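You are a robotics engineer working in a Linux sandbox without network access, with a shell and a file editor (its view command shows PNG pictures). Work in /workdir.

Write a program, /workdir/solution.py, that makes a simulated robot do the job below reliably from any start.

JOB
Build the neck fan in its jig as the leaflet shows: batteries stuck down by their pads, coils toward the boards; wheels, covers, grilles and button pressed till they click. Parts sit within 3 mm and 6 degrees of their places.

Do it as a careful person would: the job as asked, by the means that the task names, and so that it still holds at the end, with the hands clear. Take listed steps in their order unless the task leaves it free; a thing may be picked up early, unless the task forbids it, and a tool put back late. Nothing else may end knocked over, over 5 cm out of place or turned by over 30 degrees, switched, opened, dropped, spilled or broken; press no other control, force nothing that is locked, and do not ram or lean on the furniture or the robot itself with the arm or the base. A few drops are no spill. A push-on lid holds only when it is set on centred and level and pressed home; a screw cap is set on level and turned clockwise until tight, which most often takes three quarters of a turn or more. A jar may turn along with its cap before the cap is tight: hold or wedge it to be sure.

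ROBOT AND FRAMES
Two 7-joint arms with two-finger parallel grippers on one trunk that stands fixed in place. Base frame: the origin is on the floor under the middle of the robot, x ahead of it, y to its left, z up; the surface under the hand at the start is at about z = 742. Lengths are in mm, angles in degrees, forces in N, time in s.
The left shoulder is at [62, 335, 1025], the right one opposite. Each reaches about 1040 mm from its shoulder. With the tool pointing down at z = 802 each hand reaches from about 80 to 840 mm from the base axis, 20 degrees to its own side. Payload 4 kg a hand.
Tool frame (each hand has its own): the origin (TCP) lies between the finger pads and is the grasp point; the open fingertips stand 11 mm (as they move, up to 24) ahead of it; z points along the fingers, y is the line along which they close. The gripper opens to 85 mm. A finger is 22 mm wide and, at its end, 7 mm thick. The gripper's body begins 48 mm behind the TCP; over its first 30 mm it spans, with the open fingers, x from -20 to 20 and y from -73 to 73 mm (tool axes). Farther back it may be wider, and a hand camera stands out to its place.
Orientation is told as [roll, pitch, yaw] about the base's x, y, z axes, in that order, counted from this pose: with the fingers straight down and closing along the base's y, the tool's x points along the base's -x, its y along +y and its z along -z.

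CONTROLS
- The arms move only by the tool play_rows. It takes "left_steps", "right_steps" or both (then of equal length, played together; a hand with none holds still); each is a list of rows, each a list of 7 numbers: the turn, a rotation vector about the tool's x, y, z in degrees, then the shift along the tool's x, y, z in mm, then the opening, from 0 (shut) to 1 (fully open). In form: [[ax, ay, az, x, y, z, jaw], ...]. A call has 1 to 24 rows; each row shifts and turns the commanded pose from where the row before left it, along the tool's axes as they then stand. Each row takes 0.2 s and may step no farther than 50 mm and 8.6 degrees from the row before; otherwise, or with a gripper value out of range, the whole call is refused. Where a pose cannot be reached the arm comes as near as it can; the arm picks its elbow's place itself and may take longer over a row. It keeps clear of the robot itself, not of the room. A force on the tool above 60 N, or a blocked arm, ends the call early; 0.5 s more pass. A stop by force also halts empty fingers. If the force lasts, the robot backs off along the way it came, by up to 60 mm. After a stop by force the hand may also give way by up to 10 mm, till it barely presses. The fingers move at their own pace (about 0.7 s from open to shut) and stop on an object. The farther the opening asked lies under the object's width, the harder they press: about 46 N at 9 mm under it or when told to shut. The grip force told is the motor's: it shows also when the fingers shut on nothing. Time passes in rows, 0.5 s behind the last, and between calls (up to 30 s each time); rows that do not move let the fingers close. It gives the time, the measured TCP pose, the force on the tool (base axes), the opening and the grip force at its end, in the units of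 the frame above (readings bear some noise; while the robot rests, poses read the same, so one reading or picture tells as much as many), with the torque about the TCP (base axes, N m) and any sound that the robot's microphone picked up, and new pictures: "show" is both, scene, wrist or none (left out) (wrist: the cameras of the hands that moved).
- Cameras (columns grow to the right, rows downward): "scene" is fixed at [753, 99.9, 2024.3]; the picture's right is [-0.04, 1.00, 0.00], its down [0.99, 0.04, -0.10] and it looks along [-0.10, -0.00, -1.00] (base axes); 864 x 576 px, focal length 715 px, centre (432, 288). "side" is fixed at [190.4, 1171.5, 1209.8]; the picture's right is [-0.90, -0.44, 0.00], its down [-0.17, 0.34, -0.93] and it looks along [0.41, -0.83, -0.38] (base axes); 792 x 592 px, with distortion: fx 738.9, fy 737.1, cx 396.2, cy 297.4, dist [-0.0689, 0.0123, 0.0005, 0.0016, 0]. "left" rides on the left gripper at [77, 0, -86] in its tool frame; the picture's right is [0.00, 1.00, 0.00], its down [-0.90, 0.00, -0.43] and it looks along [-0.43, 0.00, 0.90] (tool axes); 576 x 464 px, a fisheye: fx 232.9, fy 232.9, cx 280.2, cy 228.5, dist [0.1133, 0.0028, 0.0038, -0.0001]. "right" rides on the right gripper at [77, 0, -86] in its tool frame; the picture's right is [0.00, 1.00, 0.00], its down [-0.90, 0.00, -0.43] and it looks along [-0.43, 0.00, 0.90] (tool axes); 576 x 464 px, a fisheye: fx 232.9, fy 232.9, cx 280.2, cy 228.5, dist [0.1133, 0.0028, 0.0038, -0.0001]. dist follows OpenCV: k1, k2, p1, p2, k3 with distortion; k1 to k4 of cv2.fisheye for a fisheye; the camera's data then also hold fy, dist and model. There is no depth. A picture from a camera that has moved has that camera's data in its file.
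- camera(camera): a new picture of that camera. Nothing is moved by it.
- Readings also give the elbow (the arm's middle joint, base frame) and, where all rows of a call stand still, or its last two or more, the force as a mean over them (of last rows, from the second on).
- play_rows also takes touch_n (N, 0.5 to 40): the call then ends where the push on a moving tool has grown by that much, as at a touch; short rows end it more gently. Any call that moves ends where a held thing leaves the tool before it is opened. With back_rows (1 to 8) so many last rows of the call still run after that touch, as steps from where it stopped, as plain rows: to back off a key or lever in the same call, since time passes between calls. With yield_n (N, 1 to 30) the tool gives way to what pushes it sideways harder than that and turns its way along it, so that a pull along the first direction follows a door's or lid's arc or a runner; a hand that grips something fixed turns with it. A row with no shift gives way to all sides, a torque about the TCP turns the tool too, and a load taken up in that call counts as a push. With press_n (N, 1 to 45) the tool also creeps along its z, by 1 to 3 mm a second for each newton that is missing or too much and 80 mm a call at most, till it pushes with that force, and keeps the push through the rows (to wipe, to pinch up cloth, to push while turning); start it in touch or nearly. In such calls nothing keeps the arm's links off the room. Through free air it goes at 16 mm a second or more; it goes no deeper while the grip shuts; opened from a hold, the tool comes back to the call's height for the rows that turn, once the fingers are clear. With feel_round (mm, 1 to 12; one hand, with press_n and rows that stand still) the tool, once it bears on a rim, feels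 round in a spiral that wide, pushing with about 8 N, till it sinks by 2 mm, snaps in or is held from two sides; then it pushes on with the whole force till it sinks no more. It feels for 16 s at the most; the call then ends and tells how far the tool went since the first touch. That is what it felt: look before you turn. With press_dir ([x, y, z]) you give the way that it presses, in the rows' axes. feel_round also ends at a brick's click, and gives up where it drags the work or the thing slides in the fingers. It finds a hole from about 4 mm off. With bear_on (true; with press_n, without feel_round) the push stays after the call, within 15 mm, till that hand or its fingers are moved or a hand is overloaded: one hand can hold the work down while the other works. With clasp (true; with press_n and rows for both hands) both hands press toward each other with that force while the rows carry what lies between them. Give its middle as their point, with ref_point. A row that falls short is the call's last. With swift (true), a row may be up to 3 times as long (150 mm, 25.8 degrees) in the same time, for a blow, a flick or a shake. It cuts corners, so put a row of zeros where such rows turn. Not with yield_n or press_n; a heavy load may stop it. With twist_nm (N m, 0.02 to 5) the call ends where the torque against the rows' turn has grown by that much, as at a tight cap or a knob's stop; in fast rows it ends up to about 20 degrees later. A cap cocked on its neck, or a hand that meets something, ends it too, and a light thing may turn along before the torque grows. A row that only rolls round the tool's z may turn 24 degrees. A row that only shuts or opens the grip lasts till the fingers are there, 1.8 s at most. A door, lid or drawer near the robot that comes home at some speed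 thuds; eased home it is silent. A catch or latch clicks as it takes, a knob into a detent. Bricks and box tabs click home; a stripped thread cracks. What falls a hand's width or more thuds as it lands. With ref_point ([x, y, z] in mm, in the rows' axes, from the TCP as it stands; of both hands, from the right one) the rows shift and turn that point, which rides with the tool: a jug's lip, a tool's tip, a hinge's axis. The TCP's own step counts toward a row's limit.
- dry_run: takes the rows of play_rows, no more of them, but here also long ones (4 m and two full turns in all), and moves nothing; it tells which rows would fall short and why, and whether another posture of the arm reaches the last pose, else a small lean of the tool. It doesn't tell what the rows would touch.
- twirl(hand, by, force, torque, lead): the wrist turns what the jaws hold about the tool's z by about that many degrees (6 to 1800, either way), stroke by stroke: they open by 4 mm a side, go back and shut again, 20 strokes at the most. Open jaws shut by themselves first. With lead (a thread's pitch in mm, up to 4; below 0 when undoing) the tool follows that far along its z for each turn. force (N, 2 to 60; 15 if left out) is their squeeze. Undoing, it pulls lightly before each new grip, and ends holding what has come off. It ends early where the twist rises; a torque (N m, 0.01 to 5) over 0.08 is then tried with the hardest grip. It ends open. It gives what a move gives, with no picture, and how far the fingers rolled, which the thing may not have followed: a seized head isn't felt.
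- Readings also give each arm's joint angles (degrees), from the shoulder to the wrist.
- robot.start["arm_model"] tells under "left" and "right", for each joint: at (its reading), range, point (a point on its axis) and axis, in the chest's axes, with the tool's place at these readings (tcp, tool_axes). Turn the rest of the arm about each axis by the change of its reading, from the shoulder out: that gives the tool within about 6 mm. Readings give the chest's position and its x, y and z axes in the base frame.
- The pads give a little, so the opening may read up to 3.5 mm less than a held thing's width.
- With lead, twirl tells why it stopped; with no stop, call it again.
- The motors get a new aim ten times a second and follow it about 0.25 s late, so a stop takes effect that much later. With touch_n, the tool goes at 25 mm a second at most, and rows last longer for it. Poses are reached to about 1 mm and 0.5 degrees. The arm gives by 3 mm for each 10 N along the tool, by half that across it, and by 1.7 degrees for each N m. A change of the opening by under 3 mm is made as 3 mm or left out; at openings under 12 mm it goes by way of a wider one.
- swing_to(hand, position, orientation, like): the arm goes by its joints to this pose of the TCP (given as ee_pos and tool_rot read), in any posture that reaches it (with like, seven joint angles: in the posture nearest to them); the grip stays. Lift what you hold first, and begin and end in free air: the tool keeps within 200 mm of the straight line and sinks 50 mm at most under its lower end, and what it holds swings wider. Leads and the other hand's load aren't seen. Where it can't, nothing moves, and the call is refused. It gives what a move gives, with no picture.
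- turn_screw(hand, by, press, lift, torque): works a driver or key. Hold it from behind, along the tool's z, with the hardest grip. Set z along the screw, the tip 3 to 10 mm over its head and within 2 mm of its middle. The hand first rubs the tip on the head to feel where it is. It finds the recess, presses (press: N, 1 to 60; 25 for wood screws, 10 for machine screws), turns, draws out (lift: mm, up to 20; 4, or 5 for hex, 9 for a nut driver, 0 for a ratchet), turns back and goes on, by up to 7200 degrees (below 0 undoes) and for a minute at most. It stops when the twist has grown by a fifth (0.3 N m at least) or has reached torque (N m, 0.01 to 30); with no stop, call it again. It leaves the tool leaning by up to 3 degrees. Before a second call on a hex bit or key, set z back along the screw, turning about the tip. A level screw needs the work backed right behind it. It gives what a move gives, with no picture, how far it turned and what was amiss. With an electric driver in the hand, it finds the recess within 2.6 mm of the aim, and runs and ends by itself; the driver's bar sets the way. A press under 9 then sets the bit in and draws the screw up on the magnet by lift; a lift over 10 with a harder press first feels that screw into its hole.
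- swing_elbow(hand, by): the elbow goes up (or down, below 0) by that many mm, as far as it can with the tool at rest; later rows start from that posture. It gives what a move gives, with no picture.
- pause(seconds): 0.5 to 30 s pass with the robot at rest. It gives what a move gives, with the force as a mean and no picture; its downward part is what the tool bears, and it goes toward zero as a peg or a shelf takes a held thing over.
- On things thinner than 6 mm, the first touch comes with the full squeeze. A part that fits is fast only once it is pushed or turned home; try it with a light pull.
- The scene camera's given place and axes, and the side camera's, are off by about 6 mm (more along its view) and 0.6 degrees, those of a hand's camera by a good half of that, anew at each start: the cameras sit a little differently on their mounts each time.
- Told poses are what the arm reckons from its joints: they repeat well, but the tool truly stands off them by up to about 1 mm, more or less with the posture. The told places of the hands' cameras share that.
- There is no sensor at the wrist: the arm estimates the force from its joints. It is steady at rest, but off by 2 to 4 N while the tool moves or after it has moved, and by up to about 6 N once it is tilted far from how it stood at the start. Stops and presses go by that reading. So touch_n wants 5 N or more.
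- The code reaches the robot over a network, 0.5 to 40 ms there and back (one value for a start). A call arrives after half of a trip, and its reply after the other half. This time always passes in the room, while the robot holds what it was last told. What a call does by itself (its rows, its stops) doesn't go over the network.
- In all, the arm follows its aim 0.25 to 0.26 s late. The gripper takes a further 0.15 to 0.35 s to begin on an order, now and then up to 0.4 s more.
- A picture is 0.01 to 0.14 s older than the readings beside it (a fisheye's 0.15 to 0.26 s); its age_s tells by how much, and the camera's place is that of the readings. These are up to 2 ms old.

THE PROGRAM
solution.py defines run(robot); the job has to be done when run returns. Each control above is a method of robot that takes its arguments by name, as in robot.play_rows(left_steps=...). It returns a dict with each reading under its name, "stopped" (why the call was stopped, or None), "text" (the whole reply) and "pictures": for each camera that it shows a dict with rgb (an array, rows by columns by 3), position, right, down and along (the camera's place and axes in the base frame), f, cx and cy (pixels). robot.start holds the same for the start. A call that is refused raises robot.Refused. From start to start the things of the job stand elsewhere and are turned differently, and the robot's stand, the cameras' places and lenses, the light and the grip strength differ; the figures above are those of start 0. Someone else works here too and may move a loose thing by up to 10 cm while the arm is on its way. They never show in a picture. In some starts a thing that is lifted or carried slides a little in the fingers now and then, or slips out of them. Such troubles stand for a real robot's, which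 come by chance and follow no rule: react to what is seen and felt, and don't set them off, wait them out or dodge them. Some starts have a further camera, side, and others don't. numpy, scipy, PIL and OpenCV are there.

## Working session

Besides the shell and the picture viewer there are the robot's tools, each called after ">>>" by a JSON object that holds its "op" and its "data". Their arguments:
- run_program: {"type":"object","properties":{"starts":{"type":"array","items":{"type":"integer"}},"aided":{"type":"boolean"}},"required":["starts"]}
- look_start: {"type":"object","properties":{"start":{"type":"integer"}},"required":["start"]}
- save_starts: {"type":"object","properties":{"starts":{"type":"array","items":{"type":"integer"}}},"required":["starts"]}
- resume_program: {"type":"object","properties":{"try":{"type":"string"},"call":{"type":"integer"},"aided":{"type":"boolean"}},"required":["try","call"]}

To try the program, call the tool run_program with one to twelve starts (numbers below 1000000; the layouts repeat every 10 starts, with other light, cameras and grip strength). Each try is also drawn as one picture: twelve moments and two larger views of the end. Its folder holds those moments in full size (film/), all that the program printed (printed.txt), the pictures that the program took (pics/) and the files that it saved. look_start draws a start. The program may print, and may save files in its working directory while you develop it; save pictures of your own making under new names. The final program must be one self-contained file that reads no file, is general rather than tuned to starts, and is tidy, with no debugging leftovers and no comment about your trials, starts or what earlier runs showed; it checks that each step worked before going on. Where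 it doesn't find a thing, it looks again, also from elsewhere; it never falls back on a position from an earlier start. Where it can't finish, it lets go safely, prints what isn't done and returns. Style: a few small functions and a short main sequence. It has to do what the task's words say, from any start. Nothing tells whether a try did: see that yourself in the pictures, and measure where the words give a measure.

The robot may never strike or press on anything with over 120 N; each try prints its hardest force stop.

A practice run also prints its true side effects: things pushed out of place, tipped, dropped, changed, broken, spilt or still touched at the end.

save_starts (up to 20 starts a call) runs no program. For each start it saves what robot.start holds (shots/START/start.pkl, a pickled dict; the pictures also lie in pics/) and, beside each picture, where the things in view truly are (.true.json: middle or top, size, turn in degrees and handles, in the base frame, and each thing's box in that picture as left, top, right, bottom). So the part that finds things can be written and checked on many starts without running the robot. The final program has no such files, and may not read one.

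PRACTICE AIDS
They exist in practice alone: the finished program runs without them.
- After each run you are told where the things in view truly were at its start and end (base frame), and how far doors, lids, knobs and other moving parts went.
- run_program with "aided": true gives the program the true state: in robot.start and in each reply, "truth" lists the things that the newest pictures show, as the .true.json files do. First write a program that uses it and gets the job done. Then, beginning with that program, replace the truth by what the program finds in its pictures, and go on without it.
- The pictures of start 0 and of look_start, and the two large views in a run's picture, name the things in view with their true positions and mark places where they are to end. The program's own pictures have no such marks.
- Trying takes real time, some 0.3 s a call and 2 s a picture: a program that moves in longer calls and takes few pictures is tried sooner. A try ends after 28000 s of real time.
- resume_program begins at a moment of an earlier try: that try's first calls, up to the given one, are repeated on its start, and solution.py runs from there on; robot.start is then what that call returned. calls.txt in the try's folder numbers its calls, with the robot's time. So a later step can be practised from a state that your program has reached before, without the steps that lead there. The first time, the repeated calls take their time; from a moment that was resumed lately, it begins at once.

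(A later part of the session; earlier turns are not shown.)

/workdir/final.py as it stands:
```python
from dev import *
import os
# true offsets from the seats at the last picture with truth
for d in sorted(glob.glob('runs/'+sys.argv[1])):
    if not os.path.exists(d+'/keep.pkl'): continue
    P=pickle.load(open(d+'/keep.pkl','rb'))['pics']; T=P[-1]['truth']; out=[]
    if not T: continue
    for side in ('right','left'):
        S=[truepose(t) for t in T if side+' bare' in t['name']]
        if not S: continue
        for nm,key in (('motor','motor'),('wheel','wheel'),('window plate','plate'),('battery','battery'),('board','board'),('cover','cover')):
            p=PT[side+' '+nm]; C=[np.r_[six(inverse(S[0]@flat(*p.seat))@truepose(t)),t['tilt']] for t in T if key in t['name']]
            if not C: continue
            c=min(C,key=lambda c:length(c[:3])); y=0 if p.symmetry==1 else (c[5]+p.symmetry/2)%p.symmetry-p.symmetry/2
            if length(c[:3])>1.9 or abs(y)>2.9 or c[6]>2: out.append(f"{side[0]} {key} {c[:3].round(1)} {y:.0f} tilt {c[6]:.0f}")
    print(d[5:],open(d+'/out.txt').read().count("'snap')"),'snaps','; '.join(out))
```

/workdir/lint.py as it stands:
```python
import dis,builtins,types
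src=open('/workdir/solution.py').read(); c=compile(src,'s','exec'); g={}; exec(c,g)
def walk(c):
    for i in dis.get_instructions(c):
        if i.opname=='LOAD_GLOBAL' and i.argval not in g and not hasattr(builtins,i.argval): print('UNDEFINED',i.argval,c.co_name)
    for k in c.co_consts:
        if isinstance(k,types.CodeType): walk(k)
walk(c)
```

```bash
cd /workdir && python3 final.py '038*' ; grep -c TURNED runs/038_*/out.txt; ls runs/038_start70 | head -30; cat build.sh
```

```text
038_start70 7 snaps 
038_start71 7 snaps 
038_start72 7 snaps 
038_start73 7 snaps 
038_start74 7 snaps 
038_start75 7 snaps 
038_start76 7 snaps r plate [ 1.3 -0.2  1.3] -3 tilt 0
038_start77 7 snaps 
038_start78 7 snaps 
038_start79 7 snaps 
runs/038_start70/out.txt:5
runs/038_start71/out.txt:2
runs/038_start72/out.txt:3
runs/038_start73/out.txt:0
runs/038_start74/out.txt:0
runs/038_start75/out.txt:1
runs/038_start76/out.txt:1
runs/038_start77/out.txt:2
runs/038_start78/out.txt:0
runs/038_start79/out.txt:2
calls.txt
cp0.pkl
cp1.pkl
cp10.pkl
cp11.pkl
cp12.pkl
cp13.pkl
cp14.pkl
cp15.pkl
cp16.pkl
cp17.pkl
cp2.pkl
cp3.pkl
cp4.pkl
cp5.pkl
cp6.pkl
cp7.pkl
cp8.pkl
cp9.pkl
film
film.png
keep.pkl
out.txt
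pics
printed.txt
solution.py
#!/bin/sh
# build.sh            debug build;  build.sh resume RUN N  debug build from checkpoint N;  build.sh final
cd /workdir
if [ "$1" = final ]; then cat src/*.py | grep -v '#dbg' > solution.py
else cat src/*.py dbg.py > solution.py
  if [ "$1" = resume ]; then sed -i "s|^RESUME=None|RESUME='/workdir/runs/$2/cp$3.pkl'|" solution.py; python3 -c "import pickle;print('call',pickle.load(open('/workdir/runs/$2/cp$3.pkl','rb'))['n'])"; shift 3; fi
  for f in "$@"; do cat $f >> solution.py; done
fi
python3 lint.py && wc -l solution.py
```

```bash
cd /workdir && ./build.sh final && wc solution.py && sed -n 1,420p solution.py
```

```text
1397 solution.py
 1397  8592 68430 solution.py
"""Builds the neck fan in its jig, step by step as the leaflet shows.

Lengths are in mm and angles in degrees. Poses are 4 x 4 matrices in the base frame.
"""
import itertools
from contextlib import suppress
from copy import copy
from dataclasses import dataclass, replace
from types import SimpleNamespace

import cv2
import numpy as np
from scipy.ndimage import gaussian_filter1d, map_coordinates
from scipy.spatial.transform import Rotation


class Trouble(Exception):
    """A step did not work, but may if it is tried again."""


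class FellShort(Trouble):
    """An arm did not get to where it was sent."""


class Lost(Exception):
    """The job cannot go on."""


# ---------------------------------------------------------------- geometry

def frame(position=(0, 0, 0), turn=(0, 0, 0)):
    """The pose with this origin and this rotation vector."""
    pose = np.eye(4)
    pose[:3, :3] = Rotation.from_rotvec(turn, degrees=True).as_matrix()
    pose[:3, 3] = position
    return pose


def flat(x=0, y=0, z=0, yaw=0):
    return frame((x, y, z), (0, 0, yaw))


def inverse(pose):
    return np.linalg.inv(pose)


def apply(pose, points):
    return np.asarray(points, float) @ pose[:3, :3].T + pose[:3, 3]


def turn_of(pose):
    return Rotation.from_matrix(pose[:3, :3]).as_rotvec(degrees=True)


def yaw_of(pose):
    return np.degrees(np.arctan2(pose[1, 0] - pose[0, 1], pose[0, 0] + pose[1, 1]))


def tilt_of(pose):
    return np.degrees(np.arccos(np.clip(pose[2, 2], -1, 1)))


def wrap(angle):
    return (angle + 180) % 360 - 180


def length(vectors):
    return np.linalg.norm(vectors, axis=-1)


def unit(vectors):
    return vectors / (length(vectors)[..., None] + 1e-12)


def levelled(pose):
    return flat(*pose[:3, 3], yaw_of(pose))


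def raised(pose, height):
    return flat(z=height) @ pose


DOWN = frame(turn=(180, 0, 0))  # the tool with its fingers down, closing along y, its camera toward x


def tip_reach(opening):
    """How far the fingertips stand ahead of the TCP."""
    return np.sqrt(57.15 ** 2 - (opening / 2 - 5.5) ** 2) - 33.05


# ---------------------------------------------------------------- pictures

LIGHT, DARK, RED, BLUE, YELLOW, LIME = range(6)


class View:
    """A picture with its camera; for a hand camera also with the tool's pose and opening."""

    def __init__(self, picture, mount=np.eye(4), tool=None, opening=None):
        u, _, v = np.linalg.svd(np.array([picture[k] for k in ("right", "down", "along")]).T)
        self.told = frame(picture["position"])
        self.told[:3, :3] = u @ v
        self.pose = self.told @ mount
        self.focal = np.array([picture["f"], picture.get("fy", picture["f"])])
        self.centre = np.array([picture["cx"], picture["cy"]])
        self.fisheye = picture["dist"] if picture.get("model") == "fisheye" else None
        self.rgb, self.tool, self.opening = picture["rgb"], tool, opening
        self.free = np.pad(np.ones(np.subtract(self.rgb.shape[:2], 8), np.uint8), 4)
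        r, g, b = cv2.split(cv2.GaussianBlur(self.rgb.astype(np.float32), (0, 0), 0.6))
        low, high = np.min([r, g, b], axis=0), np.max([r, g, b], axis=0)
        self.channels = [1.7 * low - 0.7 * high, -high, r - 2 * g + b, b - (r + g) / 2, np.minimum(r, g) - b,
                         2 * (g - b)]

    def project(self, points):
        p = (points - self.pose[:3, 3]) @ self.pose[:3, :3]
        if self.fisheye is None:
            return p[..., :2] / p[..., 2:] * self.focal + self.centre
        angle = np.arctan2(length(p[..., :2]), p[..., 2])
        radius = angle * np.polyval([*self.fisheye[::-1], 1], angle ** 2)
        return unit(p[..., :2]) * radius[..., None] * self.focal + self.centre

    def without(self, points):
        """This view with all left out that lies behind the body which these points span."""
        view, hull = copy(self), cv2.convexHull(self.project(points).astype(np.int32))
        view.free = cv2.polylines(cv2.fillPoly(self.free.copy(), [hull], 0), [hull], True, 0, 5)
        return view

    def sees(self, points):
        """Which points are in the picture, not left out and not behind the camera's own gripper."""
        pixels = self.project(points)
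        at = np.clip(pixels, 0, np.subtract(self.free.shape[::-1], 1)).astype(int)
        seen = self.free[at[..., 1], at[..., 0]] > 0
        if self.tool is None:
            return seen
        seen &= length(pixels - self.centre) < 1.18 * self.focal[0]
        eye = apply(inverse(self.tool), self.pose[:3, 3])
        ray = apply(inverse(self.tool), points) - eye
        half, tip = self.opening / 2, tip_reach(self.opening)
        fingers = [(x, half - 1, half + 9, tip + 1) for x in (11.5, 4, -4, -11)]
        for x, inner, outer, end in fingers + [(11.5, half, half + 17, tip - 12), (15, half - 6, 80, tip - 36),
                                               (20, 0, 80, tip - 57)]:
            share = (x - eye[0]) / np.minimum(ray[..., 0], -1e-6)
            y, z = np.abs(eye[1] + share * ray[..., 1]), eye[2] + share * ray[..., 2]
            seen &= ~((share < 1.01) & (y >= inner) & (y < outer) & (z < end))
        return seen

    def sample(self, channel, pixels):
        """Each row of pixels, read from its own channel."""
        values = np.zeros(pixels.shape[:-1])
        for c in np.unique(channel):
            at = pixels[channel == c]
            values[channel == c] = map_coordinates(self.channels[c], [at[..., 1], at[..., 0]], order=1, mode="nearest")
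        return values


# ---------------------------------------------------------------- shapes
# A part's origin is on its underside and its x points to the neck once it is built in.
# The jig's origin is in the middle of its top.

def ring(radius, x=0, y=0, start=0, end=360):
    angle = np.radians(np.linspace(start, end, 49))
    return np.c_[x + radius * np.cos(angle), y + radius * np.sin(angle)]


def box(x0, x1, y0, y1):
    return np.array([(x0, y0), (x1, y0), (x1, y1), (x0, y1), (x0, y0)], float)


def edge(path, z, channel, top=None, bend=0, step=1.5):
    """Points along a contour; the channel is stronger on the path's left.

    With top it is a wall from z up to there, with bend it is rounded by that radius.
    Rows hold x, y, z, the outward normal, half the wall's height, the bend, the channel and the side it is seen from.
    """
    path = np.asarray(path, float)
    run = np.r_[0, np.cumsum(length(np.diff(path, axis=0)))]
    count = max(2, round(run[-1] / step))
    at = (np.arange(count) + 0.5) * run[-1] / count
    before, here, after = (np.c_[np.interp(s, run, path[:, 0]), np.interp(s, run, path[:, 1])]
                           for s in (at - 0.7, at, at + 0.7))
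    way, one = unit(after - before), np.ones(count)
    top = z if top is None else top
    return np.c_[here, one * (z + top) / 2, way[:, 1], -way[:, 0], 0 * one,
                 one * (top - z) / 2, one * bend, one * channel, one]


def mirrored(edges):
    return edges * [1, -1, 1, 1, -1, 1, 1, 1, 1, 1]


def from_below(*edges, z=1):
    return np.vstack(edges) * [1, 1, z, 1, 1, 1, 1, 1, 1, -1]


def pod_outline(inset=0):
    """The outline that the right shell and the right cover share, open at the neck."""
    x = np.linspace(2, 167, 56)
    middle = 0.0066 * np.maximum(x - 106.8, 0) ** 2
    half = np.interp(x, [0, 20, 40, 60, 100, 120, 167.5], [28.45, 27.7, 26.85, 25.55, 22.4, 20.75, 15.9])
    half -= inset * np.hypot(1, np.gradient(middle, x))
    return np.vstack([np.c_[x, middle + half][::-1], ring(28.45 - inset, 0, 0, 90, 270), np.c_[x, middle - half]])


def shell_edges():
    inside = pod_outline(2.15)[::-1]
    return [edge(pod_outline(), 22, LIGHT, step=3), edge(inside[:48], 22, LIGHT, step=3),
            edge(inside[-48:], 22, LIGHT, step=3), edge(ring(26.4)[::-1], 21.8, LIGHT, step=2),
            edge(ring(28.45, 0, 0, -45, 45), 21.5, LIGHT, step=2), edge([(108.7, -17), (108.7, 17)], 21, LIGHT, step=2),
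            edge([(107.1, 17), (107.1, -17)], 21, LIGHT, step=2)]


def cover_edges():
    slots = [edge(box(x - 1.25, x + 1.25, 4, 22.9 - 0.073 * x)[::-1], 15, LIGHT, step=2.5) for x in range(45, 94, 8)]
    return [edge(pod_outline(0.25), 3, LIGHT, top=11, step=4), edge(ring(17.25)[::-1], 14.9, LIGHT), np.vstack(slots)]


def motor_edges():
    return [edge(ring(7), 8.7, LIGHT, step=1), edge(ring(7), 8.7, RED, step=2),
            edge(ring(1.2)[::-1], 8.7, LIGHT, top=13.6, step=0.3)]


def wheel_edges():
    return [edge(ring(20.7), 13.2, YELLOW), edge(ring(9.5), 13.2, YELLOW, step=1)]


def wheel_marks():
    rim = edge(ring(20.7), 0, YELLOW, top=13.2)
    return [rim, from_below(rim, edge(ring(20.7), 0, YELLOW), edge(ring(7.6)[::-1], 0, YELLOW, step=1))]


def plate_edges():
    window = np.vstack([[(3, 8)], ring(15.4, 0, 0, 78.7, 11.3), [(8, 3)]])
    windows = [edge(window @ flat(yaw=a)[:2, :2], 2, LIGHT) for a in (0, 90, 180, 270)]
    return [edge(ring(25.4), 1.9, LIGHT, step=2), np.vstack(windows)]


def plate_marks():
    return [edge(ring(6.5), 9.6, LIGHT, step=0.3), from_below(*plate_edges(), z=0)]


def battery_edges():
    return [edge([(-31, 0), (31, 0)], 11.1, BLUE, bend=9), edge([(31, 0), (-31, 0)], 11.1, BLUE, bend=9),
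            edge([(-34, 4), (-34, -4)], 18.2, BLUE, step=0.4), edge([(34, -4), (34, 4)], 18.2, BLUE, step=0.4)]


def board_edges(channel, near, far):
    holes = [edge(ring(2, -7.1, y)[::-1], 1.6, channel, step=1) for y in (-7.5, 7.5)]
    return [edge(box(-12, 12, -12, 12), 1.6, channel), np.vstack(holes),
            edge(box(near, far, -6, 6), 9.6, LIGHT, step=0.6)]


BAND_RADIUS, BAND_CENTRE, BAND_EYE = 65.7, -26.5, 61.6


def band_arc(offset, half_angle):
    return ring(BAND_RADIUS + offset, BAND_CENTRE, 0, -half_angle, half_angle)


def band_edges():
    eye, hole = edge(ring(8, 0, BAND_EYE, 45, 265), 12, LIGHT), edge(ring(3.3, 0, BAND_EYE)[::-1], 11, LIGHT, step=1)
    return [edge(band_arc(0, 55), 6, LIGHT, bend=7.4, step=2.5), edge(band_arc(0, -55), 6, LIGHT, bend=7.4, step=2.5),
            np.vstack([eye, mirrored(eye)]), np.vstack([hole, mirrored(hole)])]


def grille_edges(channel):
    return [edge(ring(21), 3.9, channel, top=8.9)]


def grille_marks(channel):
    return [edge(ring(14.8)[::-1], 8.9, channel), from_below(*grille_edges(channel))]


def button_edges():
    return [edge(ring(6.5), 1.6, RED, top=10.8, step=0.7)]


def jig_edges():
    stops = [[(3.2, 99.4), (22.8, 97.8), (22.8, 104.3), (3.1, 105.9)],
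             [(3.1, 44.0), (22.9, 45.6), (22.9, 52.0), (3.1, 50.4)],
             [(47.2, 92.4), (63.0, 84.6), (63.0, 91.9), (47.2, 99.2)],
             [(47.2, 44.2), (63.1, 38.9), (63.1, 45.8), (47.2, 50.7)],
             [(-109.4, 86.6), (-103.0, 96.1), (-93.6, 102.6), (-95.9, 108.4), (-107.7, 100.6), (-115.4, 89.0)],
             [(-115.5, 61.0), (-107.7, 49.1), (-95.9, 41.4), (-93.6, 47.2), (-103.1, 53.7), (-109.6, 63.2)]]
    half = [edge(stop + stop[:1], 0, DARK, top=9.1, step=3) for stop in stops]
    half.append(edge(box(85.9, 91.1, 39.1, 62.8), 0, DARK, top=4.3, step=3))
    return [edge(box(-131.8, 132.7, -124.6, 124.6), 0, RED, step=4),
            edge(box(100.2, 118, -13.8, 13.8), 0, DARK, top=5.7, step=3), *[np.vstack([e, mirrored(e)]) for e in half]]


LEAFLET_HALF, LEAFLET_DEPTH, LEAFLET_SLOPE = 210, 157, 1.6


def leaflet_edges():
    edges = edge([(90, LEAFLET_HALF), (0, LEAFLET_HALF), (0, -LEAFLET_HALF), (90, -LEAFLET_HALF)], 0, RED, step=4)
    edges[:, 2] = edges[:, 0] * LEAFLET_SLOPE
    return edges


# ---------------------------------------------------------------- fitting shapes to pictures

def contour(edges, pose, view):
    """The model's points that form its contour from this camera, in the part's axes, their tangents and channels."""
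    eye = apply(inverse(pose), view.pose[:3, 3])
    edges = edges[(eye[2] - edges[:, 2]) * edges[:, 9] > 0]
    points, normal, (wall, bend, channel, side) = edges[:, :3], edges[:, 3:6], edges[:, 6:].T
    across, up = unit(np.c_[eye[2] - points[:, 2], np.sum((points - eye) * normal, axis=1)]).T
    points = points + normal * (bend * across)[:, None] + np.outer(bend * up + wall * side * np.sign(up), [0, 0, 1])
    return points, np.cross([0, 0, 1], normal) * side[:, None], channel.astype(int)


@dataclass
class Match:
    """Contour points of a model and where one picture shows them."""
    view: View
    points: np.ndarray
    pixels: np.ndarray
    normals: np.ndarray
    weights: np.ndarray

    def misses(self, pose, swell=0):
        return np.sum((self.view.project(apply(pose, self.points)) - self.pixels) * self.normals, axis=1) + swell


def visible_contour(edges, pose, view):
    points, tangents, channel = contour(edges, pose, view)
    seen = view.sees(apply(pose, points))
    pixels = view.project(apply(pose, points[seen]))
    way = unit(view.project(apply(pose, (points + 0.1 * tangents)[seen])) - pixels)
    return points[seen], pixels, np.c_[-way[:, 1], way[:, 0]], channel[seen]


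def match(edges, pose, view, reach):
    """Seeks each contour point along its normal, up to reach pixels away."""
    points, pixels, normals, channel = visible_contour(edges, pose, view)
    steps = np.arange(-reach - 1.5, reach + 1.6, 0.5)
    profile = view.sample(channel, pixels[:, None] + steps[:, None] * normals[:, None])
    drop = -2 * gaussian_filter1d(profile, 1.2, axis=1, order=1, mode="nearest")
    peaks = np.where((drop >= np.roll(drop, 1, 1)) & (drop > np.roll(drop, -1, 1)), drop, 0)
    best = np.argmax((peaks * np.exp(-(steps / reach) ** 2))[:, 2:-2], axis=1) + 2
    a, b, c = (drop[np.arange(len(best)), best + k] for k in (-1, 0, 1))
    shift = steps[best] + np.clip(0.25 * (c - a) / np.maximum(2 * b - a - c, 1e-6), -0.5, 0.5)
    weights = np.clip((peaks[np.arange(len(best)), best] - 2) / 8, 0, 1)
    return Match(view, points, pixels + shift[:, None] * normals, normals, weights)


def solve(misses, weights, x, spread, scale):
    """Least squares in which misses far above scale count little and x is held to within spread of zero."""
    for _ in range(2):
        now = misses(x)
        slopes = np.array([(misses(x + nudge) - now) / 1e-3 for nudge in np.eye(len(x)) * 1e-3]).T
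        step = np.zeros(len(x))
        for _ in range(8):
            trust = weights / (max(scale, 0.7) ** 2 * (1 + ((now + slopes @ step) / scale) ** 2))
            step = -np.linalg.solve(slopes.T * trust @ slopes + np.diag(spread ** -2.0),
                                    slopes.T * trust @ now + x / spread ** 2)
        x = x + step
    return x


def adjust(edges, views, place, x, spread, reaches):
    """Tunes x till the model at place(x, view) lies on the pictures; also tells the share of its contour found."""
    x, spread = np.r_[x, 0], np.r_[spread, 0.15]
    for reach in reaches:
        matches = [match(edges, place(x, view), view, reach) for view in views]
        weights = np.concatenate([m.weights for m in matches])

        def misses(x):
            return np.concatenate([m.misses(place(x, m.view), x[-1]) for m in matches])

        x = solve(misses, weights, x, spread, reach / 4)
    return x, np.sum(weights * (np.abs(misses(x)) < 1)) / max(len(weights), 20)


def fit(edges, views, pose, spread, reaches=(5, 3, 2)):
    """The pose of a model in these pictures, and the share of its contour that was found.

    spread is how far it may be from the given pose: along, then about its own x, y and z.
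    """
    x, share = adjust(edges, views, lambda x, view: pose @ frame(x[:3], x[3:6]), np.zeros(6), spread, reaches)
    return pose @ frame(x[:3], x[3:6]), share


def fit_mount(edges, views, pose):
    """The pose of a level model of known height, how the camera sits on its mount, and the share found."""
    def place(x, view):
        return view.pose @ inverse(view.told @ frame(x[3:6], x[6:9])) @ pose @ flat(*x[:2], 0, x[2])

    x, share = adjust(edges, views, place, np.zeros(9), (10, 10, 3, 5, 5, 5, 1, 1, 1), (16, 12, 8, 5, 3, 2))
    return pose @ flat(*x[:2], 0, x[2]), frame(x[3:6], x[6:9]), share


# ---------------------------------------------------------------- finding shapes by their colours

def colours_of(rgb):
    hue, strength, value = cv2.split(cv2.cvtColor(rgb.astype(np.float32), cv2.COLOR_RGB2HSV))

    def hues(low, high, least=0.26):
        return ((hue - low) % 360 < high - low) & (strength > least) & (strength * value > 14)

    mat, red = hues(95, 182), hues(-45, 11, 0.12)
    return {"mat": mat, "lime": hues(80, np.median(hue[mat]) - 9 if mat.any() else 140), "jig": hues(5, 30, 0.15),
            "pale": (strength <= 0.26) & (value > 45) & ~red, "blue": hues(192, 222), "navy": hues(212, 270),
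            "yellow": hues(28, 70), "red": red}


def stamp(path, size, width=0):
    """A filter that averages over a polygon, or over a stripe of that width round it; all in pixels."""
    fine = np.zeros((4 * size, 4 * size), np.uint8)
    corners = [np.round(4 * path + 2 * size - 0.5).astype(np.int32)]
    if width:
        cv2.polylines(fine, corners, True, 1, int(8 * width))
    cv2.fillPoly(fine, corners, 0 if width else 1)
    return fine.reshape(size, 4, size, 4).sum(axis=(1, 3)).astype(np.float32) / fine.sum()


class Chart:
    """A picture redrawn as the bench looks from straight above, sorted into colours."""

    def __init__(self, view, centre, half, step):
        x, y = np.meshgrid(np.arange(-half[0], half[0], step), np.arange(-half[1], half[1], step))
```

```bash
cd /workdir && grep TURNED runs/038_*/out.txt | cut -c1-200; cat dbg.py | head -120
```

```text
runs/038_start70/out.txt:[719 1282s]     TURNED control board [472.0, 70.0, 800.0] -158.0 68 [472.0, 69.0, 796.0] -46.0 0 play_rows {'right_steps': (array([  -8.54, -408.95,  -11.  ]), 0.0352941176470
runs/038_start70/out.txt:[720 1282s]     TURNED control board [473.0, 70.0, 775.0] -158.0 68 [472.0, 69.0, 777.0] -46.0 0 play_rows {'right_steps': (array([ 0.  , -0.  , 18.48]), 0.03529411764705882)}
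runs/038_start70/out.txt:[798 1419s]     TURNED charging board [472.0, 69.0, 777.0] -46.0 0 [471.0, 67.0, 774.0] 177.0 0 play_rows {'left_steps': (array([ 27.85, 155.01,  57.99]), 0.03529411764705882)
runs/038_start70/out.txt:[799 1422s]     TURNED charging board [472.0, 69.0, 755.0] -46.0 0 [471.0, 68.0, 755.0] 177.0 0 play_rows {'left_steps': (array([-12.4 ,  -0.74,  20.82]), 0.03529411764705882)
runs/038_start70/out.txt:[819 1451s]     TURNED charging board [472.0, 70.0, 785.0] -46.0 0 [471.0, 68.0, 785.0] 178.0 0 play_rows {'left_steps': (array([ -0.03,   0.03, -30.  ]), 0.0)}
runs/038_start71/out.txt:[442 727s]     TURNED window plate [677.0, 533.0, 753.0] -22.0 0 [676.0, 533.0, 753.0] -45.0 0 play_rows {'left_steps': (array([-162.96,  222.78,  -10.53]), 0.0470588235294117
runs/038_start71/out.txt:[471 792s]     TURNED window plate [676.0, 533.0, 784.0] -22.0 0 [676.0, 533.0, 783.0] -45.0 0 play_rows {'left_steps': (array([  0.  ,   0.02, -30.  ]), 0.047058823529411764)
runs/038_start72/out.txt:[693 1148s]     TURNED charging board [424.0, 17.0, 765.0] 164.0 0 [424.0, 19.0, 769.0] -10.0 0 play_rows {'left_steps': (array([ 41.97, 104.52,  41.76]), 0.03529411764705882)
runs/038_start72/out.txt:[694 1150s]     TURNED charging board [424.0, 20.0, 745.0] 164.0 0 [424.0, 20.0, 745.0] -10.0 0 play_rows {'left_steps': (array([-4.22,  0.3 , 26.23]), 0.03529411764705882), '
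runs/038_start72/out.txt:[714 1179s]     TURNED charging board [424.0, 20.0, 775.0] 164.0 0 [424.0, 20.0, 775.0] -10.0 0 play_rows {'left_steps': (array([  0.03,  -0.03, -30.  ]), 0.0)}
runs/038_start75/out.txt:[1172 2025s]     TURNED charging board [639.0, 234.0, 774.0] -90.0 0 [639.0, 233.0, 774.0] -92.0 0 play_rows {'left_steps': (array([-0.72, -0.34,  4.  ]), 0.0)}
runs/038_start76/out.txt:[829 1419s]     TURNED window plate [543.0, 120.0, 778.0] -179.0 0 [545.0, 121.0, 775.0] 179.0 0 play_rows {'left_steps': (array([-0.08,  0.06, 11.98]), 0.5), 'touch_n': 7}
runs/038_start77/out.txt:[745 1276s]     TURNED control board [688.0, -434.0, 751.0] 110.0 0 [688.0, -434.0, 753.0] 108.0 0 play_rows {'right_steps': (array([0., 0., 0.]), 0.0776470588235294)}
runs/038_start77/out.txt:[1026 1761s]     TURNED charging board [676.0, 89.0, 774.0] -89.0 0 [675.0, 89.0, 773.0] -91.0 0 play_rows {'left_steps': (array([ 0.47,  0.01, 11.74]), 0.5), 'touch_n': 7}
runs/038_start79/out.txt:[674 1138s]     TURNED charging board [527.0, 278.0, 737.0] 153.0 0 [527.0, 279.0, 737.0] 153.0 4 play_rows {'left_steps': (array([-0.,  0., -0.]), 0.041176470588235294)}
runs/038_start79/out.txt:[765 1290s]     TURNED control board [709.0, 37.0, 759.0] -85.0 0 [709.0, 38.0, 759.0] -83.0 0 play_rows {'left_steps': (array([-4.58,  0.08, 19.36]), 0.07058823529411765), 't


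import pickle as _pk, time as _tm
np.set_printoptions(suppress=True, linewidth=220, precision=2)
_D = dict(n=0, t=0, out=None, keep=[], pics=[])
def six(T): return np.r_[T[:3,3],turn_of(flat(yaw=-yaw_of(T))@T)[:2],yaw_of(T)]
def log(*a):
    print(f"[{_D['n']} {_D['t']:.0f}s]", *[round(float(v),2) if isinstance(v,(float,np.floating)) else v for v in a], file=_D['out'], flush=True)
def keep(tag, part, views, pose, extra=None):
    _D['keep'].append(dict(tag=tag, part=part.title, n=_D['n'], pose=pose, extra=extra, views=[([i for i,p in enumerate(_D['pics']) if p['id']==id(v.rgb)][-1], inverse(v.told)@v.pose, v.tool, v.opening) for v in views]))
def checkpoint(b):
    _pk.dump(dict(n=_D['n'], b={k:v for k,v in vars(b).items() if k not in('robot','hands','built','sounds')}, built={p.title:v for p,v in b.built.items()},
        hands=[{k:v for k,v in vars(h).items() if k not in('robot','sounds')} for h in b.hands]), open(f"cp{len(b.built)}.pkl",'wb'))
class _Spy:
    def __init__(s, r): s._r=r; s.start={k:v for k,v in r.start.items() if k!='pictures'}; s.Refused=r.Refused
    def __getattr__(s, k):
        def f(**kw):
            _D['n']+=1
            r=getattr(s._r,k)(**kw); _D['t']=r.get('t',_D['t'])
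            for c,p in (r.get('pictures') or {}).items(): p['truth']=r.get('truth'); p['n']=_D['n']; p['cam']=c; _D['pics'].append(dict({k:v for k,v in p.items() if k!='rgb'},id=id(p['rgb'])))
            snd=[l for l in r['text'].splitlines() if any(w in l.lower() for w in('sound','click','thud','crack','hear'))]
            if snd: log('  SOUND', snd, [(k,r[k]) for k in r if 'sound' in k or 'hear' in k])
            if r.get('stopped') and 'as much as was asked' not in r['stopped']: log('  STOP', r['stopped'])
            for h in ('left','right'):
                if r.get('truth') and r.get(h+'_grasp_force',0)>12 and r[h+'_opening']>2:
                    T=frame(r[h+'_ee_pos'],Rotation.from_euler('xyz',r[h+'_tool_rot'],degrees=True).as_rotvec(degrees=True))@frame(turn=(0,180,0))
                    t=min(r['truth'],key=lambda t:length(apply(T,(0,0,22))-t['centre'])); q=apply(inverse(T),t['centre'])
                    if length(q-_D.get('q',q+9))>1.6 and length(q)<45: log('    true held',t['name'],q,t['tilt']); _D['q']=q
            for t in r.get('truth') or []:
                if 'plate' in t['name'] or 'board' in t['name']:
                    key=min(_D.setdefault('pl',{(0,0,0,''):None}),key=lambda q:length(np.subtract(q[:3],t['centre']))+99*(q[3]!=t['name']))
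                    if length(np.subtract(key[:3],t['centre']))>5: key=(*t['centre'],t['name']); _D['pl'][key]=t
                    o=_D['pl'][key]
                    if abs(wrap(o['yaw']-t['yaw']))>=2 or abs(o['tilt']-t['tilt'])>=2: log('    TURNED',t['name'],o['centre'],o['yaw'],o['tilt'],t['centre'],t['yaw'],t['tilt'],k,{a:(np.array(b).sum(0)[3:6],b[-1][6]) if 'steps' in a else b for a,b in kw.items()}); _D['pl'][key]=t
            return r
        return f
_run=run
QUICK=True
RESUME=None
def run(robot):
    _D['out']=open('out.txt','w'); t0=_tm.time()
    if RESUME:
        C=_pk.load(open(RESUME,'rb')); _D['n']=C['n']; g=globals(); bi=build_in
        def sv(b):
            vars(b).update(C['b']); b.built={p:C['built'][p.title] for p in PARTS if p.title in C['built']}
            for h,d in zip(b.hands,C['hands']): vars(h).update(d)
        g['survey']=sv; g['clear_batteries']=lambda b:None; g['build_in']=lambda b,p: None if p in b.built else bi(b,p)
    try: _run(_Spy(robot))
    finally:
        log('END real', round(_tm.time()-t0), 'cpu', round(_tm.process_time()), 'pics', len(_D['pics']))
        _pk.dump(dict(keep=_D['keep'], pics=[{k:v for k,v in p.items() if k!='rgb'} for p in _D['pics']]), open('keep.pkl','wb'))
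```

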